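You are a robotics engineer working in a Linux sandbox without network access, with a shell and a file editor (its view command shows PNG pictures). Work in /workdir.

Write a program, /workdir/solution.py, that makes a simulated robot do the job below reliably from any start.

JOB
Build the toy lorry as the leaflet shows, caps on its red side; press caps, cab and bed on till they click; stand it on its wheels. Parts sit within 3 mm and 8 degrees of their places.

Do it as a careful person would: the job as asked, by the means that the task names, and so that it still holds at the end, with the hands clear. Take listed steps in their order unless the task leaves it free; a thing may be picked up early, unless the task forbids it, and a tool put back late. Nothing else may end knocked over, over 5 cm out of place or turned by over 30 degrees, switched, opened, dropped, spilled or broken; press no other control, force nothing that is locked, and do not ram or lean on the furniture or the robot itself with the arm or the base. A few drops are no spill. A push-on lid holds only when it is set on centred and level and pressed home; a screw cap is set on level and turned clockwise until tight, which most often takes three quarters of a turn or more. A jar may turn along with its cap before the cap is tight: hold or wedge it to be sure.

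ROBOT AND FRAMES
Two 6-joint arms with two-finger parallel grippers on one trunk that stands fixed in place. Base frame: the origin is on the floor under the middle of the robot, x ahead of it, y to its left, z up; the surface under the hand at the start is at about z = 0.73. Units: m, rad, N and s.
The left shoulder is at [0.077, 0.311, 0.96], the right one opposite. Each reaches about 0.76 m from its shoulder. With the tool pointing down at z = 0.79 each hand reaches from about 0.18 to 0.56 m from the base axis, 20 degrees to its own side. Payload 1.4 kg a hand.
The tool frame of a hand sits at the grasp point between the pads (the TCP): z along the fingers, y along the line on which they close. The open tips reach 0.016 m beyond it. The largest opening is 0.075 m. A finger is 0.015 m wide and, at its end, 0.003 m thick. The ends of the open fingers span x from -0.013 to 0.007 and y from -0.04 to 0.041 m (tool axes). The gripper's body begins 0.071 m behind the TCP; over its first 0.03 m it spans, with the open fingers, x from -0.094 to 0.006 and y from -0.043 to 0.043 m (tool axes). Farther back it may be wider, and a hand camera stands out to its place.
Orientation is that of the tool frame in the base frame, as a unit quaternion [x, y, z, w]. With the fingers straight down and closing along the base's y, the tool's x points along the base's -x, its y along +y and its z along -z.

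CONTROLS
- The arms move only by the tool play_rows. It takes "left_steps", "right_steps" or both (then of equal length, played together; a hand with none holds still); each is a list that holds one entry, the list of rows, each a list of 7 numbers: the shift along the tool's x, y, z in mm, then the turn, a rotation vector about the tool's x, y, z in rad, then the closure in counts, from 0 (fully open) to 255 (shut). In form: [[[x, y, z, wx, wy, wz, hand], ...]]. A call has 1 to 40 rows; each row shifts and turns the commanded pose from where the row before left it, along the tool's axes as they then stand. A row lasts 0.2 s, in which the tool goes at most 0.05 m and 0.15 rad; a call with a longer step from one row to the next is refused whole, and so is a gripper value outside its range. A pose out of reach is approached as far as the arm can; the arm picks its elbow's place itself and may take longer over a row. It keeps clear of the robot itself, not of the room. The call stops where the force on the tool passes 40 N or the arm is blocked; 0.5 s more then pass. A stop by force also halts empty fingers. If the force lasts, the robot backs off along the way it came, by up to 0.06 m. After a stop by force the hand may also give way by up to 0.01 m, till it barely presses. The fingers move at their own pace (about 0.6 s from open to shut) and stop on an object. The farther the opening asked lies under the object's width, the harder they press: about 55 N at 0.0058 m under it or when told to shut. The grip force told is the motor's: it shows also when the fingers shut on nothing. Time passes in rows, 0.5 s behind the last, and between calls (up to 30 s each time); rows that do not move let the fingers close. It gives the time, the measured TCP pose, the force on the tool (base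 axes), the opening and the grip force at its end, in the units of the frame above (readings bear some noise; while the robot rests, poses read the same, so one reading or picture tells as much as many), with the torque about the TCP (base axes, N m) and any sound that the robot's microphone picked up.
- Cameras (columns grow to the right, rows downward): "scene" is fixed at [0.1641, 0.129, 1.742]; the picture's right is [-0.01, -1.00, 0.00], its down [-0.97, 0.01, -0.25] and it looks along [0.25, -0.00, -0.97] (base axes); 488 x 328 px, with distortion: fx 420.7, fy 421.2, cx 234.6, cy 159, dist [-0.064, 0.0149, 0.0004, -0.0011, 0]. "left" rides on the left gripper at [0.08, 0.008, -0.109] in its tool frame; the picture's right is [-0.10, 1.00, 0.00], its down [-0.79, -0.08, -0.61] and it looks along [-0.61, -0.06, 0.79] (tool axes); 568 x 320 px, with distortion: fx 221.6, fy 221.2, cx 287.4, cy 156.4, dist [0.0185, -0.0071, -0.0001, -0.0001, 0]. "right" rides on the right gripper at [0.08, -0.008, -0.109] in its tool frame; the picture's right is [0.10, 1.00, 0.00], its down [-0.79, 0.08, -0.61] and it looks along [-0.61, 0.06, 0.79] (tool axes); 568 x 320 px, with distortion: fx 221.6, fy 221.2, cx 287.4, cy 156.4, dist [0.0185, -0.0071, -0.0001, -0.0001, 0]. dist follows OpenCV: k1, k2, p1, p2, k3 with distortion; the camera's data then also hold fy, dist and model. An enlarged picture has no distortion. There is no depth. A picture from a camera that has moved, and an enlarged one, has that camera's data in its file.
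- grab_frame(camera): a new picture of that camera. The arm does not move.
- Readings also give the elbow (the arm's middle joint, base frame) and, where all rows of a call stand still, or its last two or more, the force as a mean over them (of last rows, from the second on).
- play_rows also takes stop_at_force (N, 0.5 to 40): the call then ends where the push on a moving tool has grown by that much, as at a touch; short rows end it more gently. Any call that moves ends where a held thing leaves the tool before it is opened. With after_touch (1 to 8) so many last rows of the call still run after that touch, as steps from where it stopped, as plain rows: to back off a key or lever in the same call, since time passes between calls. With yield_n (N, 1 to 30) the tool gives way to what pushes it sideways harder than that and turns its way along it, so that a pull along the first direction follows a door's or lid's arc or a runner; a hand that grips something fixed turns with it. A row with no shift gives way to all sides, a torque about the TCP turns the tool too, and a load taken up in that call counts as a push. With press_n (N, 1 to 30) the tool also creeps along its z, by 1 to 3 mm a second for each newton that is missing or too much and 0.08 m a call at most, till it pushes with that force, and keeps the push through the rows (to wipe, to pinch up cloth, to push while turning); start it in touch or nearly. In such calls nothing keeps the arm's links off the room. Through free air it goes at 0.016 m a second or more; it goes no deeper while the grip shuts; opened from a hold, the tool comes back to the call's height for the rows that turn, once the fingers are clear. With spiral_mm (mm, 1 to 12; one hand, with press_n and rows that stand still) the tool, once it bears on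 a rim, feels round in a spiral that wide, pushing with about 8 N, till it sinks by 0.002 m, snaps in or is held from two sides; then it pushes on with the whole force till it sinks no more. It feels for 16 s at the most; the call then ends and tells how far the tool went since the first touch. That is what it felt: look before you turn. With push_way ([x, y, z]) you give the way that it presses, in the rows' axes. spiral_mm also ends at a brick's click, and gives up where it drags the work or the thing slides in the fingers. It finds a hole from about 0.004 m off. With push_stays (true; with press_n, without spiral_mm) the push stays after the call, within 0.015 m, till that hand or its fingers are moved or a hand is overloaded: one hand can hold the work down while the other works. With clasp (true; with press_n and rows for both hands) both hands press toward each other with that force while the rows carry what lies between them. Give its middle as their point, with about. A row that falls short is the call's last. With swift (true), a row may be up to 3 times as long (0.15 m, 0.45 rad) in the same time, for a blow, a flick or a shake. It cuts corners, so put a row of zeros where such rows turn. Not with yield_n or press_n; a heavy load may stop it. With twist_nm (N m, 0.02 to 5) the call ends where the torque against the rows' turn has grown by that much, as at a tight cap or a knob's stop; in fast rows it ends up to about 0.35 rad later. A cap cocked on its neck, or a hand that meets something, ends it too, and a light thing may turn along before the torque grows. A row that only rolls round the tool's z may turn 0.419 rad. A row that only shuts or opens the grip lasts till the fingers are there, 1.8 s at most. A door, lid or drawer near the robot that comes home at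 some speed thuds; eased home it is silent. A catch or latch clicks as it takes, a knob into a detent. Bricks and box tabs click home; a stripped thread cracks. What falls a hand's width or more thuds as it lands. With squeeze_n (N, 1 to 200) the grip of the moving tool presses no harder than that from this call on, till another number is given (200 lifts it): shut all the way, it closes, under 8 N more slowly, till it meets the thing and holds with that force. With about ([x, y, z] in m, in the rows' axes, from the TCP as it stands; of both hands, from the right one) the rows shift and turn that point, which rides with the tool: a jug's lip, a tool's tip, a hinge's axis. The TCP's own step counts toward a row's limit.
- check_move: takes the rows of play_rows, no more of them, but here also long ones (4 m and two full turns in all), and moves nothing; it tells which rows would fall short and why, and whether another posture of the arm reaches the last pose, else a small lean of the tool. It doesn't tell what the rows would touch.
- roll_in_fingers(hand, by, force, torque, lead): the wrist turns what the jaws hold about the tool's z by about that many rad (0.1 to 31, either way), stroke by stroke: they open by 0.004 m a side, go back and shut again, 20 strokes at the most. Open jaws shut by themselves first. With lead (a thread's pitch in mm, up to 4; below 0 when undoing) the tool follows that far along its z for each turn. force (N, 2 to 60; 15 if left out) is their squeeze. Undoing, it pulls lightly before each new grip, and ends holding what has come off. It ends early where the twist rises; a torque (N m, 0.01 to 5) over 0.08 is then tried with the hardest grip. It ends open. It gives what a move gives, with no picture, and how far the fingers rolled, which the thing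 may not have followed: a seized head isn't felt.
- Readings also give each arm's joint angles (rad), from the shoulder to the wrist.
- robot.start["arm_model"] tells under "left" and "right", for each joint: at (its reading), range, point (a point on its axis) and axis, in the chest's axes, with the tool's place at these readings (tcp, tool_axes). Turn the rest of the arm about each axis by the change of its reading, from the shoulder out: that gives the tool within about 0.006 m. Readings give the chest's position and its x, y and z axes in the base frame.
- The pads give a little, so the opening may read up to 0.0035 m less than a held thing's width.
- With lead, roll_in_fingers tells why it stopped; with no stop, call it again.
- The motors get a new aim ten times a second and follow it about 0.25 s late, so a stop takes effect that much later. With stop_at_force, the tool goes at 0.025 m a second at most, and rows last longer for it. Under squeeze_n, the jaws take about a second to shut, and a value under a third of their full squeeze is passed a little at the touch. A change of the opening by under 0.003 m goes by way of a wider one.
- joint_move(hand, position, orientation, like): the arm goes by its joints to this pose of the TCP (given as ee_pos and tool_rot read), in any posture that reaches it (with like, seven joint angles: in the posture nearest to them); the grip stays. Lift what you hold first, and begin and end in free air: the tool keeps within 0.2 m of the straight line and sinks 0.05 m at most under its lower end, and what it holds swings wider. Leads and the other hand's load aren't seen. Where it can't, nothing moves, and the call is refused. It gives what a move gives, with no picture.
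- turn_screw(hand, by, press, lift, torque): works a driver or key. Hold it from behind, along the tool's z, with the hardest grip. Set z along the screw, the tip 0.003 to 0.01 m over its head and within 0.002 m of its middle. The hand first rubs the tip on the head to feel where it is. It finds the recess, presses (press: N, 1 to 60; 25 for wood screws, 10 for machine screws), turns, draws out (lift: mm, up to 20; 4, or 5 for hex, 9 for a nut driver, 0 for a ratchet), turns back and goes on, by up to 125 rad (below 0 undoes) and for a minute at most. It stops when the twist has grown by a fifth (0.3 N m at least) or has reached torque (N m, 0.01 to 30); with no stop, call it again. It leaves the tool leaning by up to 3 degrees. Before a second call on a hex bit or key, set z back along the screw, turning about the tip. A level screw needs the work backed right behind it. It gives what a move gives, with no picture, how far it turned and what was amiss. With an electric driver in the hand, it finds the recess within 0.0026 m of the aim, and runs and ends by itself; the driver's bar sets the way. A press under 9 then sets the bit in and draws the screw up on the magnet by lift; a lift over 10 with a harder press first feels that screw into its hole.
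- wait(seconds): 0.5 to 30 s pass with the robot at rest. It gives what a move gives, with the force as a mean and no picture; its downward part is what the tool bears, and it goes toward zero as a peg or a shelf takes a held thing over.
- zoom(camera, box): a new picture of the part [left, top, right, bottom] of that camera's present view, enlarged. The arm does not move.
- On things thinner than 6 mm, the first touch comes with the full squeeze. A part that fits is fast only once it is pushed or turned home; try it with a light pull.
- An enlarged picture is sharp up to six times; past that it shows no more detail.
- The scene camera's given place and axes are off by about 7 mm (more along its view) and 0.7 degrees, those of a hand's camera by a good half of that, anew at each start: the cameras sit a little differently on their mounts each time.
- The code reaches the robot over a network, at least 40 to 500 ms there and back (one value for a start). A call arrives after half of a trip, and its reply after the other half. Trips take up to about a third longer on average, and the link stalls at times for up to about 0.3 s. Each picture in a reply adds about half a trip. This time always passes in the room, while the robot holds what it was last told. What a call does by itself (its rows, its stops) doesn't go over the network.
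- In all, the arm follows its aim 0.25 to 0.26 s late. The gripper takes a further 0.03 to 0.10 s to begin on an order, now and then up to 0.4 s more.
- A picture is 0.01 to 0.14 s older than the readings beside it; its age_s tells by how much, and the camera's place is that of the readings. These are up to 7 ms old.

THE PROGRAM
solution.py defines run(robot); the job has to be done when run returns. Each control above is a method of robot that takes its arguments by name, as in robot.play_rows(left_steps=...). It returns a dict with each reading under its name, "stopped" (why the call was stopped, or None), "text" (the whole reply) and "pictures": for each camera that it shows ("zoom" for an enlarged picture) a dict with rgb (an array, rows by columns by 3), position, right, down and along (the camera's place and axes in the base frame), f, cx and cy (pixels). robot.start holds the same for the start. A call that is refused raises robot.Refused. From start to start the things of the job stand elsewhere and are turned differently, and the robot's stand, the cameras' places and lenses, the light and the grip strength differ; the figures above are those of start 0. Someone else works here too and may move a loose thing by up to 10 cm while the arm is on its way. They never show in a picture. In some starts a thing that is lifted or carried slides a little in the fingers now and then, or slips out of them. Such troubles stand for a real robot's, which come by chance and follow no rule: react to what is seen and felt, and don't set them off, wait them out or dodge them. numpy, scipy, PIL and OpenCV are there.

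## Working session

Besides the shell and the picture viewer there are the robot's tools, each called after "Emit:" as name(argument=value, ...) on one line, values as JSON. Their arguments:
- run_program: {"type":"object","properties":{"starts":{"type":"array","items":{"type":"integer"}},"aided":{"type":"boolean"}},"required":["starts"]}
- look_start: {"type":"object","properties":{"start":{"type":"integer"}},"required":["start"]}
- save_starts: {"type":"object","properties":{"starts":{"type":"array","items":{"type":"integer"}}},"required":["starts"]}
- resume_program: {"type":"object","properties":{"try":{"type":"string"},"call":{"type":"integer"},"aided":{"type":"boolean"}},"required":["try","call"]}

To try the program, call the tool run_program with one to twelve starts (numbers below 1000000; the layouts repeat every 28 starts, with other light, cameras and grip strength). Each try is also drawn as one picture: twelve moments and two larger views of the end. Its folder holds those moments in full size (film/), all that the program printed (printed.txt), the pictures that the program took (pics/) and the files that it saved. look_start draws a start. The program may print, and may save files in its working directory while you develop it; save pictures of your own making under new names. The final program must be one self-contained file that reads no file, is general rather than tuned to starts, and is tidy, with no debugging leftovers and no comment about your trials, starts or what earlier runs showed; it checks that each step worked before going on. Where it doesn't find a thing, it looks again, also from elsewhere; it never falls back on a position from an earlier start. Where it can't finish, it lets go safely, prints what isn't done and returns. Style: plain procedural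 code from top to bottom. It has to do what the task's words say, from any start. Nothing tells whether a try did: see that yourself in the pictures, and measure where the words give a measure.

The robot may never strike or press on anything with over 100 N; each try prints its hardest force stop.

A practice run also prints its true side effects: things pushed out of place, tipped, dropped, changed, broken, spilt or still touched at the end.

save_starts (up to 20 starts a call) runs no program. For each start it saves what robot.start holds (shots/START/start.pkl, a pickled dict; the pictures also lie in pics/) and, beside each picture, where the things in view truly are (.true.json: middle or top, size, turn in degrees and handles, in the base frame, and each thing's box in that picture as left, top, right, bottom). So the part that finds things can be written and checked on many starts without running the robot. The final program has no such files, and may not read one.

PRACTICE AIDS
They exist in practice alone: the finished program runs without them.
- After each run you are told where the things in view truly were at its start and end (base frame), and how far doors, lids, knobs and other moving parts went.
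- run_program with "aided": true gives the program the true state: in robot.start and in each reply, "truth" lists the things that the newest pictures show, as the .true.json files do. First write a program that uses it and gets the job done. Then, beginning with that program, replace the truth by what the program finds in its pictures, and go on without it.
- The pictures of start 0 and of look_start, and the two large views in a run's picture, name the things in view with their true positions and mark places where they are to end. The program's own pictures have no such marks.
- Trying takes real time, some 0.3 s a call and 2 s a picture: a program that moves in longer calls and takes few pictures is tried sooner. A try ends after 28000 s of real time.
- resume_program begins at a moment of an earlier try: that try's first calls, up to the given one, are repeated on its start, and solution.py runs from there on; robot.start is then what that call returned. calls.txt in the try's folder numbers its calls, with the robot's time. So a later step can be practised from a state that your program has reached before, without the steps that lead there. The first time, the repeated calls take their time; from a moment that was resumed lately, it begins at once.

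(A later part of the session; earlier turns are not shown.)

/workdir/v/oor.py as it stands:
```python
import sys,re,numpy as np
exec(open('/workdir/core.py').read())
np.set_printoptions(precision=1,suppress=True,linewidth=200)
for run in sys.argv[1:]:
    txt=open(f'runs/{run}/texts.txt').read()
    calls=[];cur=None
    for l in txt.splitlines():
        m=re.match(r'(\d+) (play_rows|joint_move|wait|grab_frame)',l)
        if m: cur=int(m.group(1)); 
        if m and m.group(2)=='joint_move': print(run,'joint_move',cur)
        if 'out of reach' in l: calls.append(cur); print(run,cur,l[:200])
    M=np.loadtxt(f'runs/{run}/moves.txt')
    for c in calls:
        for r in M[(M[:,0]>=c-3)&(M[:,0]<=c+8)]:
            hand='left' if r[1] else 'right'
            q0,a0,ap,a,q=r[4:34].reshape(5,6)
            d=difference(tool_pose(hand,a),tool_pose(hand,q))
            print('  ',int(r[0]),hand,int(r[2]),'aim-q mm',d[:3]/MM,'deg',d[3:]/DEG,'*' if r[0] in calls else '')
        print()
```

```bash
cd /workdir; grep -n "STEP\|SETBACK" runs/048_start197/log.txt | head -20; awk '$1>=100 && $1<=300' runs/048_start197/log.txt | cut -c1-200 | grep -v "^ *[0-9]* *[0-9]*  in h" | head -120
```

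```text
1:   3     3 STEP 0 g cpu 0
3:  36    37 STEP 1 bring_near cpu 15
13: 164   273 SETBACK the spacer does not show under the fingers
28: 203   344 SETBACK the left hand does not get to the spacer
57: 253   494 SETBACK the left hand does not get to the spacer
69: 275   542 SETBACK the left hand does not get to the spacer
101: 330   669 STEP 2 fit_on_axle wheel 0 0.0 cpu 538
122: 361   734 STEP 3 fit_on_axle wheel 1 0.0 cpu 555
143: 393   783 STEP 4 fit_on_axle spacer 0 0.014 cpu 568
164: 422   825 STEP 5 fit_on_axle spacer 1 0.014 cpu 579
185: 455   868 STEP 6 fit_chassis 0.028 cpu 589
221: 516  1010 STEP 7 fit_on_axle spacer 0 0.07200000000000001 cpu 676
242: 546  1052 STEP 8 fit_on_axle spacer 1 0.07200000000000001 cpu 683
263: 576  1087 STEP 9 fit_on_axle wheel 0 0.08600000000000001 cpu 688
284: 606  1121 STEP 10 fit_on_axle wheel 1 0.08600000000000001 cpu 693
305: 638  1158 STEP 11 fit_on_axle cap 0 0.1015 cpu 698
327: 667  1190 STEP 12 fit_on_axle cap 1 0.1015 cpu 703
349: 700  1232 STEP 13 stand_lorry cpu 708
374: 732  1282 STEP 14 fit_on_deck cab cpu 722
394: 768  1330 STEP 15 fit_on_deck bed cpu 726
 156   235 NOTICED spacer [174.  349.4  -0.1] [-0. -0.  1.] 1 (1.0, 0.02, 0.75)
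 157   235 SEARCHED spacer 4 calls 121 cab47(465,-188) bed19(227,-319) cha52(283,-62) whe32(486,468) whe29(322,342) whe69(394,113) whe32(266,233) jig80(450,111) lea0(617,140) cap13(361,-300) cap33(279
 157   235 MOVE cost 34.0 ('spacer', 'table') cpu 33
 157   235 PICK spacer left [173.8 348.9 729.9] up [0. 0. 1.] dir 0 gripcost 14.0 w11
 161   271  at lean 28 q [ 18.  23. 131.  53. -10. -18.] | whe+0.93/0.7 spa+1.00/0.3 spa+0.67/0.9
 162   271  check False tool z 82 | spa-0.61/1.0
 164   273  check False tool z 81 | spa-0.63/1.2
 164   273 SETBACK the spacer does not show under the fingers
 165   275  push 0 F [-0.6 -0.4  1.6] at 
 183   297 NOTICED spacer [173.3 349.6  -0.1] [ 0. -0.  1.] 1 (1.0, 0.02, 0.67)
 184   297 SEARCHED spacer 4 calls 17 cab47(465,-188) bed20(227,-319) cha54(283,-62) whe36(486,468) whe33(322,342) whe72(394,113) whe38(266,233) jig84(450,111) lea0(617,140) cap14(361,-300) cap35(279,
 184   297 MOVE cost 36.0 ('spacer', 'table') cpu 40
 184   297 PICK spacer left [173.5 349.1 729.9] up [0. 0. 1.] dir 0 gripcost 14.0 w11
 188   332  at lean 28 q [  9.  22. 133.  53.   0.  47.] | bed+1.00/0.5 spa+0.75/1.2
 189   332 NUDGED spacer [ 2.7 -1.   0.4  0.2 -0.3  0. ] 0.80/5.7 -> 0.80/0.8
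 189   332  check True tool z 76 | spa+0.80/0.8
 191   334  check True tool z 74 | spa+0.77/0.6
 193   335  check True tool z 74 | spa+0.77/0.6
 197   339  settled 4 [ -6.   -7.  -51.5]
 198   339  check True tool z 74 | spa+0.76/0.5
 202   343  settled 4 [ -5.8  -7.  -51.3]
 203   344  push 0 F [0.5 0.3 0.7] at 
 203   344 SETBACK the left hand does not get to the spacer
 204   345  push 0 F [0.6 1.1 1. ] at 
 206   347 MOVE cost 39.3 ('spacer', 'table') cpu 45
 206   347 PICK spacer left [173.9 346.8 729.9] up [-0.  0.  1.] dir 0 gripcost 14.0 w11
 209   379 MOVE cost 30.2 ('chassis', 'table') cpu 53
 209   379 PICK chassis left [283.4 -61.8 730.1] up [0. 0. 1.] dir 283.0 gripcost 0.0 w44
 213   415  at lean 20 q [-58.  35.  99.  27.  -4.  -9.] | cab+0.58/0.6 bed+1.00/0.6 cha+1.00/1.0 axl+0.94/0.5
 214   415  check True tool z 77 | cha+1.00/0.8
 216   418  check True tool z 44 | bed+1.00/0.5 cha+1.00/1.5
 218   420  check True tool z 26 | bed+1.00/0.6 cha+1.00/1.0
 219   422  settled 1 [ 0.1 -1.  -0. ]
 220   422  check True tool z 21 | bed+1.00/0.5 cha+1.00/0.8
 220   422  settled 0 [ 0.2 -0.2 -0. ]
 223   426  held 43.7 [-1.8  0.  -0.2] [ 0.   0.1 -0. ] (0.99, 0.93, 0.62)
 223   426 PUT chassis on table
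 225   429  at lean 20 q [-55.  69.  38.  65.  18.  64.] | cab+0.39/0.5 bed+0.89/0.5 cha+0.83/0.7
 232   439  push 0 F [0.8 0.9 0.7] at 
 234   443 MOVE cost 36.6 ('spacer', 'table') cpu 49
 234   443 PICK spacer left [173.5 346.7 729.9] up [0. 0. 1.] dir 0 gripcost 6.0 w11
 238   483  at lean 36 q [ 12.  31. 126.  60. -10. -21.] | whe+0.95/0.9 spa+1.00/0.3 spa-0.56/0.9
 239   483  check True tool z 80 | spa+0.78/1.8
 241   485  check True tool z 75 | spa+0.74/0.7
 243   486  check True tool z 75 | spa+0.72/0.4
 247   490  settled 4 [ -7.3   4.3 -53.5]
 248   490  check True tool z 75 | spa+0.75/0.1
 252   493  settled 4 [ -7.3   4.  -53.2]
 253   494  push 0 F [-1.2 -0.1  0.9] at 
 253   494 SETBACK the left hand does not get to the spacer
 254   495  push 0 F [ 0.1 -0.2  0.1] at 
 256   497 MOVE cost 38.1 ('spacer', 'table') cpu 61
 256   497 PICK spacer left [174.7 349.1 729.9] up [-0. -0.  1.] dir 0 gripcost 4.0 w11
 260   530  at lean 30 q [ 13.  32. 126.  58. -10. -20.] | whe+0.95/0.8 spa+1.00/0.2
 261   530  check True tool z 73 | spa+0.84/0.5
 263   532  check True tool z 73 | spa+0.86/0.2
 265   534  check True tool z 73 | spa+0.86/0.4
 269   537  settled 4 [ -5.7   4.8 -54.5]
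 270   537  check True tool z 73 | spa+0.89/0.2
 274   541  settled 4 [ -5.7   4.8 -54.4]
 275   542  push 0 F [ 0.2 -0.5 -0.1] at 
 275   542 SETBACK the left hand does not get to the spacer
 276   543  push 0 F [-0.7  0.4 -0.7] at 
 278   545 MOVE cost 30.4 ('wheel', 'table') cpu 77
 278   545 PICK wheel left [322.7 342.  730. ] up [ 0. -0.  1.] dir 0 gripcost 0.0 w52
 282   579  at lean 10 q [  9.  15. 132.  24.  -2.  -6.] | whe+1.00/0.3 whe+0.91/0.4 whe+0.95/0.3 jig+1.00/0.6 axl+0.95/0.4 spa+1.00/0.3
 283   579  check True tool z 69 | whe+1.00/2.5 spa+0.78/0.3
 285   583  check True tool z 33 | whe+1.00/2.8
 287   584  check True tool z 24 | whe+1.00/1.5
 290   587  settled 3 [-0.7  0.  -0.1]
 291   587  check True tool z 20 | whe+0.99/1.5
 291   587  settled 0 [-1.   0.7 -0.3]
 294   592  held 50.8 [ 0.9 -0.1  0.7] [ 0.5  0.3 -0. ] (0.97, 2.1, 0.89)
 294   592 PUT wheel on table
 296   594  at lean 10 q [-19.  23. 122.  27.  -1.  -3.] | cab+0.55/0.4 cha+1.00/0.4 whe+0.95/0.5 whe+1.00/0.1 jig+1.00/0.8 axl+0.92/0.2 cap+0.95/0.5 spa+1.00/0.1 spa+0.95/0.1
```

```bash
cd /workdir && python3 v/oor.py 048_start197 2>&1 | grep -v "^   \|^$" | cut -c1-200; python3 v/oor.py 048_start141 048_start225 2>&1 | grep -v "^   \|^$" | cut -c1-200; grep -n "SETBACK\|PICK\|STEP 2" runs/048_start141/log.txt | head -24 | cut -c1-160;  awk '$1>=296 && $1<=330' runs/048_start197/log.txt | cut -c1-200 | grep -v "^ *[0-9]* *[0-9]*  in h"
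```

```text
048_start197 159 left hand out of reach, approached as far as the arm can: row 11 (row 11: the arm would meet the robot's body; short by 0.015 m and 0.105 rad)
048_start197 joint_move 160
048_start197 163 left hand out of reach, approached as far as the arm can: row 2 (row 2: the arm would meet the robot's body; short by 0.01 m and 0.017 rad)
048_start197 167 left hand out of reach, approached as far as the arm can: row 1 (row 1: the arm would meet the robot's body; short by 0.005 m and 0.017 rad)
048_start197 joint_move 170
048_start197 186 left hand out of reach, approached as far as the arm can: row 7 (row 7: the arm would meet the robot's body; short by 0.01 m and 0.017 rad)
048_start197 joint_move 187
048_start197 190 left hand out of reach, approached as far as the arm can: row 1 (row 1: the arm would meet the robot's body; short by 0.003 m and 0.0 rad)
048_start197 192 left hand out of reach, approached as far as the arm can: row 1 (row 1: the arm would meet the robot's body; short by 0.005 m and 0.017 rad)
048_start197 194 left hand out of reach, approached as far as the arm can: row 1 (row 1: the arm would meet the robot's body; short by 0.01 m and 0.017 rad)
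048_start197 195 left hand out of reach, approached as far as the arm can: row 1 (row 1: the arm would meet the robot's body; short by 0.009 m and 0.017 rad)
048_start197 196 left hand out of reach, approached as far as the arm can: row 1 (row 1: the arm would meet the robot's body; short by 0.01 m and 0.017 rad)
048_start197 197 left hand out of reach, approached as far as the arm can: row 1 (row 1: the arm would meet the robot's body; short by 0.01 m and 0.017 rad)
048_start197 199 left hand out of reach, approached as far as the arm can: row 1 (row 1: the arm would meet the robot's body; short by 0.01 m and 0.017 rad)
048_start197 200 left hand out of reach, approached as far as the arm can: row 1 (row 1: the arm would meet the robot's body; short by 0.01 m and 0.017 rad)
048_start197 201 left hand out of reach, approached as far as the arm can: row 1 (row 1: the arm would meet the robot's body; short by 0.009 m and 0.017 rad)
048_start197 202 left hand out of reach, approached as far as the arm can: row 1 (row 1: the arm would meet the robot's body; short by 0.01 m and 0.017 rad)
048_start197 206 left hand out of reach, approached as far as the arm can: row 1 (row 1: the arm would meet the robot's body; short by 0.005 m and 0.017 rad)
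048_start197 208 left hand out of reach, approached as far as the arm can: row 1 (row 1: the arm would meet the robot's body; short by 0.002 m and 0.07 rad)
048_start197 joint_move 212
048_start197 236 left hand out of reach, approached as far as the arm can: row 34 (row 34: the arm would meet the robot's body; short by 0.013 m and 0.0 rad)
048_start197 joint_move 237
048_start197 240 left hand out of reach, approached as far as the arm can: row 1 (row 1: the arm would meet the robot's body; short by 0.005 m and 0.0 rad)
048_start197 242 left hand out of reach, approached as far as the arm can: row 1 (row 1: the arm would meet the robot's body; short by 0.008 m and 0.017 rad)
048_start197 244 left hand out of reach, approached as far as the arm can: row 1 (row 1: the arm would meet the robot's body; short by 0.012 m and 0.017 rad)
048_start197 245 left hand out of reach, approached as far as the arm can: row 1 (row 1: the arm would meet the robot's body; short by 0.012 m and 0.017 rad)
048_start197 246 left hand out of reach, approached as far as the arm can: row 1 (row 1: the arm would meet the robot's body; short by 0.012 m and 0.017 rad)
048_start197 247 left hand out of reach, approached as far as the arm can: row 1 (row 1: the arm would meet the robot's body; short by 0.012 m and 0.017 rad)
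048_start197 249 left hand out of reach, approached as far as the arm can: row 1 (row 1: the arm would meet the robot's body; short by 0.012 m and 0.017 rad)
048_start197 250 left hand out of reach, approached as far as the arm can: row 1 (row 1: the arm would meet the robot's body; short by 0.011 m and 0.017 rad)
048_start197 251 left hand out of reach, approached as far as the arm can: row 1 (row 1: the arm would meet the robot's body; short by 0.011 m and 0.017 rad)
048_start197 252 left hand out of reach, approached as far as the arm can: row 1 (row 1: the arm would meet the robot's body; short by 0.011 m and 0.017 rad)
048_start197 256 left hand out of reach, approached as far as the arm can: row 1 (row 1: the arm would meet the robot's body; short by 0.007 m and 0.017 rad)
048_start197 258 left hand out of reach, approached as far as the arm can: row 1 (row 1: the arm would meet the robot's body; short by 0.003 m and 0.105 rad)
048_start197 joint_move 259
048_start197 262 left hand out of reach, approached as far as the arm can: row 1 (row 1: the arm would meet the robot's body; short by 0.009 m and 0.052 rad)
048_start197 264 left hand out of reach, approached as far as the arm can: row 1 (row 1: the arm would meet the robot's body; short by 0.008 m and 0.035 rad)
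048_start197 266 left hand out of reach, approached as far as the arm can: row 1 (row 1: the arm would meet the robot's body; short by 0.013 m and 0.052 rad)
048_start197 267 left hand out of reach, approached as far as the arm can: row 1 (row 1: the arm would meet the robot's body; short by 0.012 m and 0.07 rad)
048_start197 268 left hand out of reach, approached as far as the arm can: row 1 (row 1: the arm would meet the robot's body; short by 0.013 m and 0.07 rad)
048_start197 269 left hand out of reach, approached as far as the arm can: row 1 (row 1: the arm would meet the robot's body; short by 0.013 m and 0.07 rad)
048_start197 271 left hand out of reach, approached as far as the arm can: row 1 (row 1: the arm would meet the robot's body; short by 0.012 m and 0.052 rad)
048_start197 272 left hand out of reach, approached as far as the arm can: row 1 (row 1: the arm would meet the robot's body; short by 0.013 m and 0.07 rad)
048_start197 273 left hand out of reach, approached as far as the arm can: row 1 (row 1: the arm would meet the robot's body; short by 0.012 m and 0.07 rad)
048_start197 274 left hand out of reach, approached as far as the arm can: row 1 (row 1: the arm would meet the robot's body; short by 0.013 m and 0.07 rad)
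048_start197 278 left hand out of reach, approached as far as the arm can: row 1 (row 1: the arm would meet the robot's body; short by 0.008 m and 0.052 rad)
048_start197 joint_move 281
048_start197 307 left hand out of reach, approached as far as the arm can: row 11 (row 11: the arm would meet the robot's body; short by 0.007 m and 0.035 rad)
048_start197 joint_move 308
048_start141 159 left hand out of reach, approached as far as the arm can: row 11 (row 11: the arm would meet the robot's body; short by 0.016 m and 0.105 rad)
048_start141 joint_move 160
048_start141 163 left hand out of reach, approached as far as the arm can: row 2 (row 2: the arm would meet the robot's body; short by 0.006 m and 0.017 rad)
048_start141 165 left hand out of reach, approached as far as the arm can: row 1 (row 1: the arm would meet the robot's body; short by 0.008 m and 0.017 rad)
048_start141 167 left hand out of reach, approached as far as the arm can: row 1 (row 1: the arm would meet the robot's body; short by 0.012 m and 0.017 rad)
048_start141 168 left hand out of reach, approached as far as the arm can: row 1 (row 1: the arm would meet the robot's body; short by 0.011 m and 0.017 rad)
048_start141 169 left hand out of reach, approached as far as the arm can: row 1 (row 1: the arm would meet the robot's body; short by 0.012 m and 0.017 rad)
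048_start141 170 left hand out of reach, approached as far as the arm can: row 1 (row 1: the arm would meet the robot's body; short by 0.012 m and 0.017 rad)
048_start141 172 left hand out of reach, approached as far as the arm can: row 1 (row 1: the arm would meet the robot's body; short by 0.012 m and 0.017 rad)
048_start141 173 left hand out of reach, approached as far as the arm can: row 1 (row 1: the arm would meet the robot's body; short by 0.012 m and 0.017 rad)
048_start141 174 left hand out of reach, approached as far as the arm can: row 1 (row 1: the arm would meet the robot's body; short by 0.012 m and 0.017 rad)
048_start141 175 left hand out of reach, approached as far as the arm can: row 1 (row 1: the arm would meet the robot's body; short by 0.012 m and 0.017 rad)
048_start141 179 left hand out of reach, approached as far as the arm can: row 1 (row 1: the arm would meet the robot's body; short by 0.008 m and 0.017 rad)
048_start141 181 left hand out of reach, approached as far as the arm can: row 2 (row 2: the arm would meet the robot's body; short by 0.003 m and 0.122 rad)
048_start141 joint_move 182
048_start141 187 left hand out of reach, approached as far as the arm can: row 10 (row 10: the arm would meet the robot's body; short by 0.001 m and 0.087 rad)
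048_start141 joint_move 190
048_start141 231 left hand out of reach, approached as far as the arm can: row 22 (row 22: the arm would meet the robot's body; short by 0.005 m and 0.017 rad)
048_start141 joint_move 232
048_start225 159 left hand out of reach, approached as far as the arm can: row 11 (row 11: the arm would meet the robot's body; short by 0.018 m and 0.122 rad)
048_start225 joint_move 160
048_start225 165 left hand out of reach, approached as far as the arm can: row 1 (row 1: the arm would meet the robot's body; short by 0.007 m and 0.017 rad)
048_start225 joint_move 168
048_start225 184 left hand out of reach, approached as far as the arm can: row 7 (row 7: the arm would meet the robot's body; short by 0.008 m and 0.017 rad)
048_start225 joint_move 185
9: 157   274 PICK spacer left [173.8 348.4 729.9] up [0. 0. 1.] dir 0 gripcost 14.0 w11
18: 176   327 SETBACK the left hand does not get to the spacer
21: 179   330 PICK spacer left [174.1 348.7 729.9] up [ 0. -0.  1.] dir 0 gripcost 14.0 w11
23: 184   364 SETBACK the spacer is not where it was
28: 204   395 PICK chassis left [283.3 -62.6 730.1] up [0. 0. 1.] dir 257.0 gripcost 0.0 w44
45: 229   468 PICK spacer left [173.7 348.3 729.9] up [0. 0. 1.] dir 0 gripcost 14.0 w11
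47: 234   506 SETBACK the spacer is not where it was
52: 253   535 PICK spacer left [172.7 347.6 729.9] up [0. 0. 1.] dir 0 gripcost 12.0 w11
66: 277   605 STEP 2 fit_on_axle wheel 0 0.0 cpu 349
68: 277   605 PICK wheel left [392.7 111.1 730. ] up [-0. -0.  1.] dir 0 gripcost 0.0 w52
89: 309   682 PICK wheel left [265.7 232.2 730. ] up [-0.  0.  1.] dir 0 gripcost 0.0 w52
110: 342   741 PICK spacer left [349.3   0.9 730. ] up [0. 0. 1.] dir 0 gripcost 0.0 w11
137: 386   810 PICK spacer left [417.6 280.4 729.9] up [ 0. -0.  1.] dir 0 gripcost 0.0 w11
158: 418   860 PICK chassis right [ 356.9 -144.8  730.2] up [ 0. -0.  1.] dir 305.0 gripcost 0.0 w44
173: 443   929 PICK chassis right [350. -25. 730.] up [0. 0. 1.] dir 305.0 gripcost 0.0 w44
194: 476  1015 PICK spacer left [337.3 277.2 729.9] up [-0. -0.  1.] dir 0 gripcost 0.0 w11
215: 507  1065 PICK spacer left [582.6 188.5 729.8] up [-0. -0.  1.] dir 0 gripcost 0.0 w11
236: 541  1109 PICK wheel left [322.7 340.7 730. ] up [-0. -0.  1.] dir 0 gripcost 0.0 w52
257: 572  1152 PICK wheel left [487.8 465.4 730. ] up [-0. -0.  1.] dir 0 gripcost 0.0 w52
278: 603  1196 PICK cap left [279.  162.1 730.2] up [ 0. -0.  1.] dir 0 gripcost 0.0 w12
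300: 639  1243 PICK cap right [ 356.9 -301.5  730.1] up [ 0. -0.  1.] dir 0 gripcost 0.0 w12
324: 677  1296 PICK chassis right [458.3 108.5 798.2] up [ 0. -1.  0.] dir 305.0 gripcost 4.1 w44
349: 707  1353 PICK cab right [ 462.7 -189.8  730. ] up [ 0. -0.  1.] dir 1897 gripcost 0.0 w46
372: 744  1410 PICK bed right [ 222.8 -319.1  729.9] up [ 0. -0.  1.] dir 0 gripcost 0.0 w54
 296   594  at lean 10 q [-19.  23. 122.  27.  -1.  -3.] | cab+0.55/0.4 cha+1.00/0.4 whe+0.95/0.5 whe+1.00/0.1 jig+1.00/0.8 axl+0.92/0.2 cap+0.95/0.5 spa+1.00/0.1 spa+0.95/0.1
 303   603  push 0 F [-0.3 -0.6  1.2] at 
 305   607 MOVE cost 28.3 ('spacer', 'table') cpu 60
 305   607 PICK spacer left [173.3 348.4 729.9] up [0. 0. 1.] dir 0 gripcost 6.0 w11
 309   642  at lean 35 q [ 11.  32. 127.  58.   1.  32.] | bed+0.96/0.6 cha+0.92/0.6
 310   642  check True tool z 71 | spa+0.77/0.8
 312   645  check True tool z 35 | spa+0.79/0.9
 314   647  check True tool z 28 | spa+0.65/0.9
 315   648  settled 1 [-0.9 -0.6  0.6]
 316   648  check True tool z 21 | spa+0.71/1.2
 316   648  settled 0 [-0.2 -0.4  0.6]
 319   652  held 9.9 [-0.6  0.   1.9] [ 0.  -0.6 -0.1] (1.0, 5.37, 0.5)
 319   652 PUT spacer on table
 321   658  at lean 31 q [-63.  45.  96.  42. -30.  87.] | cab+1.00/0.4 cha+0.95/0.6 whe+1.00/1.0 whe+0.98/0.5 whe+1.00/1.0 cap+1.00/0.4 spa+1.00/0.1
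 328   666  push 0 F [ 0.4  0.1 -0.5] at 
 330   669 STEP 2 fit_on_axle wheel 0 0.0 cpu 538
 330   669 MOVE cost 2.8 ('wheel', 'axle') cpu 8
 330   669 PICK wheel left [349.7 199.8 730. ] up [ 0. -0.  1.] dir 0 gripcost 0.0 w52
```

```bash
cd /workdir && cat src/10_geometry.py | sed -n 60,153p; sed -n 85,124p src/20_shapes.py
```

```text
    return T


def inverse(T):
    return pose(-T[:3, :3].T @ T[:3, 3], T[:3, :3].T)


def apply(T, points):
    return np.asarray(points) @ T[:3, :3].T + T[:3, 3]


def shifted(T, shift):
    return pose(T[:3, 3] + shift, T[:3, :3])


def nudged(T, step):
    """T after a shift and a turn about its own origin, both along the axes T is given in."""
    return pose(T[:3, 3] + step[:3], rotation(step[3:]) @ T[:3, :3])


def difference(A, B):
    """The step that nudges B to A."""
    return np.r_[A[:3, 3] - B[:3, 3], rotation_vector(A[:3, :3] @ B[:3, :3].T)]


def yaw_of(T):
    return np.arctan2(T[1, 0], T[0, 0])


def leaning(position, heading, lean):
    """A tool pose with the fingers down, leaning so that they point toward the heading."""
    return pose(position, turn_z(heading) @ turn_y(np.pi - lean))


def norm(v):
    return np.linalg.norm(v, axis=-1)


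# ---------------------------------------------------------------- the arms

BASE = {"left": np.array([0.06, 0.3, 0.96]), "right": np.array([0.06, -0.3, 0.96])}
OUTWARD = {"left": 1.0, "right": -1.0}
SHOULDER, UPPER_ARM, WRIST = 0.02, 0.264, 0.074
FOREARM, FOREARM_BEND = np.hypot(0.06, 0.245), np.arctan2(0.06, 0.245)
WRIST_TO_TCP = np.array([0.044, 0.0, 0.1663])
JOINT_LOW = np.array([-2.58, -1.535, 0.40, -1.535, -1.535, -2.059])
JOINT_HIGH = np.array([2.58, 2.059, 3.054, 1.535, 1.535, 2.059])
STRAIGHTEST = JOINT_LOW[2] + 0.035


def arm_chain(hand, q):
    """Shoulder, elbow, forearm's end, wrist frame and tool pose for six joint angles."""
    swing, tilt = turn_z(q[0]), q[1] + q[2] + q[3]
    out = swing[:, 0]
    shoulder = BASE[hand] + SHOULDER * out
    elbow = shoulder + UPPER_ARM * (np.sin(q[1]) * out + np.cos(q[1]) * UP)
    slope = q[1] + q[2] - FOREARM_BEND
    end = elbow + FOREARM * (np.sin(slope) * out + np.cos(slope) * UP)
    wrist = pose(end + WRIST * (np.sin(tilt) * out + np.cos(tilt) * UP), swing @ turn_y(tilt))
    R = wrist[:3, :3] @ turn_x(q[4]) @ turn_z(q[5])
    return shoulder, elbow, end, wrist, pose(wrist[:3, 3] + R @ WRIST_TO_TCP, R)


def tool_pose(hand, q):
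    return arm_chain(hand, q)[4]


def joint_angles(hand, T, straightest=FOREARM_BEND):
    """Joint angles for a tool pose, elbow up. A pose out of reach is approached with the elbow at its straightest."""
    wrist = T[:3, 3] - T[:3, :3] @ WRIST_TO_TCP - BASE[hand]
    swing = np.arctan2(wrist[1], wrist[0])
    R = turn_z(-swing) @ T[:3, :3]
    tilt = np.arctan2(R[0, 2], R[2, 2]) % (2 * np.pi)
    out = np.hypot(wrist[0], wrist[1]) - SHOULDER - WRIST * np.sin(tilt)
    up = wrist[2] - WRIST * np.cos(tilt)
    cosine = (out**2 + up**2 - UPPER_ARM**2 - FOREARM**2) / (2 * UPPER_ARM * FOREARM)
    bend = max(np.arccos(min(max(cosine, -1), 1)), straightest - FOREARM_BEND)
    lift = np.arctan2(out, up) - np.arctan2(FOREARM * np.sin(bend), UPPER_ARM + FOREARM * np.cos(bend))
    elbow = bend + FOREARM_BEND
    return np.array([swing, lift, elbow, tilt - lift - elbow,
                     -np.arctan2(R[1, 2], np.hypot(R[1, 0], R[1, 1])), np.arctan2(R[1, 0], R[1, 1])])


def gravity_load(hand, q):
    """Rough torques of the arm's own weight on its joints, under which the joints flex."""
    shoulder, elbow, end, wrist, tool = arm_chain(hand, q)
    middle = wrist[:3, 3]
    masses = np.array([1.3, 1.0, 0.45, 1.0])
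    centres = np.array([(shoulder + elbow) / 2, (elbow + end) / 2, (end + middle) / 2, middle + 0.05 * tool[:3, 2]])
    load = np.zeros(6)
    for joint, (origin, axis) in enumerate(zip((shoulder, elbow, end, middle), wrist[:3, [1, 1, 1, 0]].T)):
        lever = masses[joint:] @ (centres[joint:] - origin)
        load[joint + 1] = 9.81 * (lever[0] * axis[1] - lever[1] * axis[0])
    return load
HAS_FRONT = ("cab", "chassis", *LORRIES)
HEIGHT = {"wheel": 14 * MM, "spacer": 14 * MM, "cap": 15 * MM, "chassis": 18 * MM, "cab": 50 * MM, "bed": 28 * MM}
WIDTH = {"wheel": 52 * MM, "spacer": 11 * MM, "cap": 12 * MM, "chassis": 44 * MM, "cab": 46 * MM, "bed": 54 * MM,
         "jig": 50 * MM, "lorry": 100 * MM, "lorry with cab": 100 * MM}
WEIGHT = {"wheel": 0.35, "spacer": 0, "cap": 0, "chassis": 0.85, "cab": 0.7, "bed": 0.5}
PARTS = {"wheel": 4, "cab": 1, "bed": 1, "chassis": 1, "cap": 2, "spacer": 4}

# The turns about x and y, in degrees, with which a part may come to rest after a fall.
TUMBLES = {"spacer": [(0, 90)], "cap": [(0, 90)], "cab": [(90, 0), (-90, 0), (0, 90), (0, -90), (180, 0)],
           "chassis": [(161, 0), (199, 0), (90, 0), (-90, 0), (0, 90), (0, -90)], "bed": [(90, 0), (0, 90), (180, 0)],
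           "lorry": [(-90, 0), (180, 0), (0, 90), (0, -90)]}


def resting(kind, about_x=0, about_y=0):
    """The pose on the table, with its middle over the origin, of a part that is turned so."""
    R = turn_x(about_x * DEG) @ turn_y(about_y * DEG)
    points = np.vstack([s.points for s in SHAPES[kind]]) @ R.T
    return pose(np.r_[-(points.max(0) + points.min(0))[:2] / 2, -points[:, 2].min()], R)


def all_rests(kind):
    return [resting(kind)] + [resting(kind, *turn) for turn in TUMBLES.get(kind, [])]


# A finger in slices along the tool's z: (z, x of its back, thickness), in mm. Its front is at x = 7.
FINGER = [(16, -4.9, 2.8), (7, -9, 4), (-8, -24, 7), (-16, -32, 9), (-34, -54, 16), (-49, -89, 22), (-56, -110, 24),
          (-71, -110, 24)]
FULL_OPENING = 75 * MM
PINCH = np.array([1.5, 0, 10]) * MM


def finger_slab(slices, side, opening, tone=None):
    half = opening / MM / 2
    return shape([(x, side * y, z) for z, back, thick in slices for x in (7, back) for y in (half, half + thick)], tone)


def gripper_shapes(opening):
    """The fingers and the body behind them, as far as they hide things from the hand's camera."""
    return [block((-94, 8), (-45, 45), (-95, -62))] + [
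        finger_slab(slices, side, opening) for side in (-1, 1) for slices in (FINGER[:3], FINGER[2:5], FINGER[4:])]
```

```bash
cd /workdir && sed -n 1,84p src/20_shapes.py; cat v/a_body2.py | head -60
```

```text
# ---------------------------------------------------------------- shapes
# Everything is made of convex shapes. A shape's tone says how it stands out from what is behind it.


def shape(points, tone=None, rounding=0.0, facing=None, hollow=False):
    """A convex shape given in mm; one with a facing is a flat mark seen from that side only."""
    points = np.array(points, float) * MM
    planes = None
    if facing is None:
        planes = np.unique(ConvexHull(points).equations.round(7), axis=0) - [0, 0, 0, rounding * MM]
    half = np.ptp(points, axis=0) / 2 + rounding * MM
    return Record(points=points, tone=tone, rounding=rounding * MM, facing=facing, planes=planes,
                  middle=(points.max(0) + points.min(0)) / 2, half=half, is_solid=facing is None and not hollow,
                  is_round=len(points) > 8 and abs(half[0] - half[1]) < MM)


def block(xs, ys, zs, tone=None, rounding=0.0, **sort):
    spans = [(low + rounding, high - rounding) for low, high in (xs, ys, zs)]
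    return shape(list(itertools.product(*spans)), tone, rounding, **sort)


def ring(radius, z, x=0.0, corners=40):
    angles = np.arange(corners) * 2 * np.pi / corners
    radius = radius * (1 + np.pi**2 / (3 * corners**2))
    return np.c_[x + radius * np.cos(angles), radius * np.sin(angles), np.full(corners, z)]


def drum(radius, low, high, tone=None, x=0.0, corners=40):
    return shape(np.r_[ring(radius, low, x, corners), ring(radius, high, x, corners)], tone)


def turned(profile, tone, rounding=0.0):
    """A shape as from a lathe, given by pairs of radius and height."""
    return shape(np.vstack([ring(radius, z, corners=24) for radius, z in profile]), tone, rounding)


def disc(radius, z, tone, x=0.0):
    return shape(ring(radius, z, x), tone, facing=UP)


def moved(s, T):
    return shape(apply(T, s.points) / MM, s.tone, s.rounding / MM)


TABLE_Z = 0.73
JIG_TOP, AXLE_LENGTH, AXLE_X = 18 * MM, 112 * MM, 55 * MM
CHASSIS_WIDTH, CHASSIS_DECK, AXLE_HEIGHT = 44 * MM, 18 * MM, 9 * MM
PEGS = (-63, -3, 35, 63)
PEG_LENGTH = 7 * MM
STACK = (("wheel", 0), ("spacer", 14), ("chassis", 28), ("spacer", 72), ("wheel", 86), ("cap", 101.5))
HANG = {"wheel": 1.5 * MM, "spacer": 0.5 * MM, "cap": 0.5 * MM}
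ON_AXLES = [(kind, pose((x, (50 - height) * MM, AXLE_HEIGHT + HANG[kind]), turn_x(np.pi / 2)))
            for x in (-AXLE_X, AXLE_X) for kind, height in STACK if kind != "chassis"]
ON_DECK = {"cab": pose((53 * MM, 0, CHASSIS_DECK)), "bed": pose((-33 * MM, 0, CHASSIS_DECK))}
LEAFLET_SLOPE = 62 * DEG

SHAPES = {
    "table": [],
    "fingertips": [],
    "wheel": [drum(26, 0, 14, "dark"), disc(12.7, 14, "yellow")],
    "spacer": [turned([(5.15, 0.08), (5.5, 0.43), (5.5, 13.57), (5.15, 13.92)], "dark", 0.2)],
    "cap": [turned([(6, 0), (6, 12), (5.77, 13.15), (5.12, 14.12), (4.15, 14.77), (3, 15)], "red", 0.11)],
    "chassis": [block((-85, 85), (-22, 22), (0, 18), "wood"),
                block((-42, 42), (-22, -22), (3, 15), "red", facing=(0, -1, 0))]
               + [drum(3, 18, 25, x=x, corners=8) for x in PEGS],
    "cab": [block((-30, 30), (-23, 23), (0, 9), "blue"), block((-30, 8), (-23, 23), (9, 50), "blue", 2),
            block((8, 30), (-23, 23), (9, 27), "blue", 2)],
    "bed": [block((-50, 50), (-27, 27), (0, 28), "yellow", hollow=True)]
           + [block((-50, 50), ys, (0, 28)) for ys in ((-27, -23), (23, 27))]
           + [block(xs, (-27, 27), (0, 28)) for xs in ((-50, -46), (46, 50))],
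    "jig": [block((-85, 85), (-25, 25), (0, 18), "wood"), block((-106, 106), (-11, 11), (0, 6))],
    "stack": [block((-85, 85), (-26, 26), (18, 118))],
    "stand": [block((-90, 165), (-450, 450), (810, 865)), block((-90, 174), (-70, 70), (805, 813)),
              drum(25, 865, 1700, x=-55, corners=8)]
             + [shape(np.r_[ring(58, 865, 60, 8), ring(58, 1010, 60, 8)] + (0, y, 0)) for y in (-300, 300)],
    "axle": [turned([(2, 0), (2, 109), (0.8, 112)], "steel"), disc(6, 0, "light")],
    "leaflet": [block((-210, 210), (0, 300), (-150, 0)), block((-210, 210), (0, 300), (0, 0), "light", facing=UP)],
}
SHAPES["lorry"] = SHAPES["chassis"][:1] + [moved(SHAPES[kind][0], T) for kind, T in ON_AXLES]
SHAPES["lorry with cab"] = SHAPES["lorry"] + [moved(s, ON_DECK["cab"]) for s in SHAPES["cab"]]
LORRIES = ("lorry", "lorry with cab")
ROUND = ("wheel", "spacer", "cap", "axle")
import sys,pickle,re; sys.path.insert(0,'/workdir')
from core import *
np.set_printoptions(precision=0,suppress=True,linewidth=200)
R=pickle.load(open('/workdir/v/body_R.pkl','rb'))
arm=Record(hand='left',x=np.zeros(27)); on=hand_spheres(75)
for g,i,bad,short,q,gs in sorted(R,key=lambda r:-r[0]):
    if bad and g>12:
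        T=tool_pose('left',q); sp=arm_spheres(arm,q,on)
        d=[(norm(sp[8:,:2]-BASE[h][:2])-sp[8:,3]).min()/MM for h in HANDS]
        print('%3.0f %3d short %3.0f'%(g,i,short),q/DEG,T[:3,3]/MM,'to bases %.0f %.0f'%tuple(d),'cam',apply(T,CAMERA_ON_TOOL)/MM)
```

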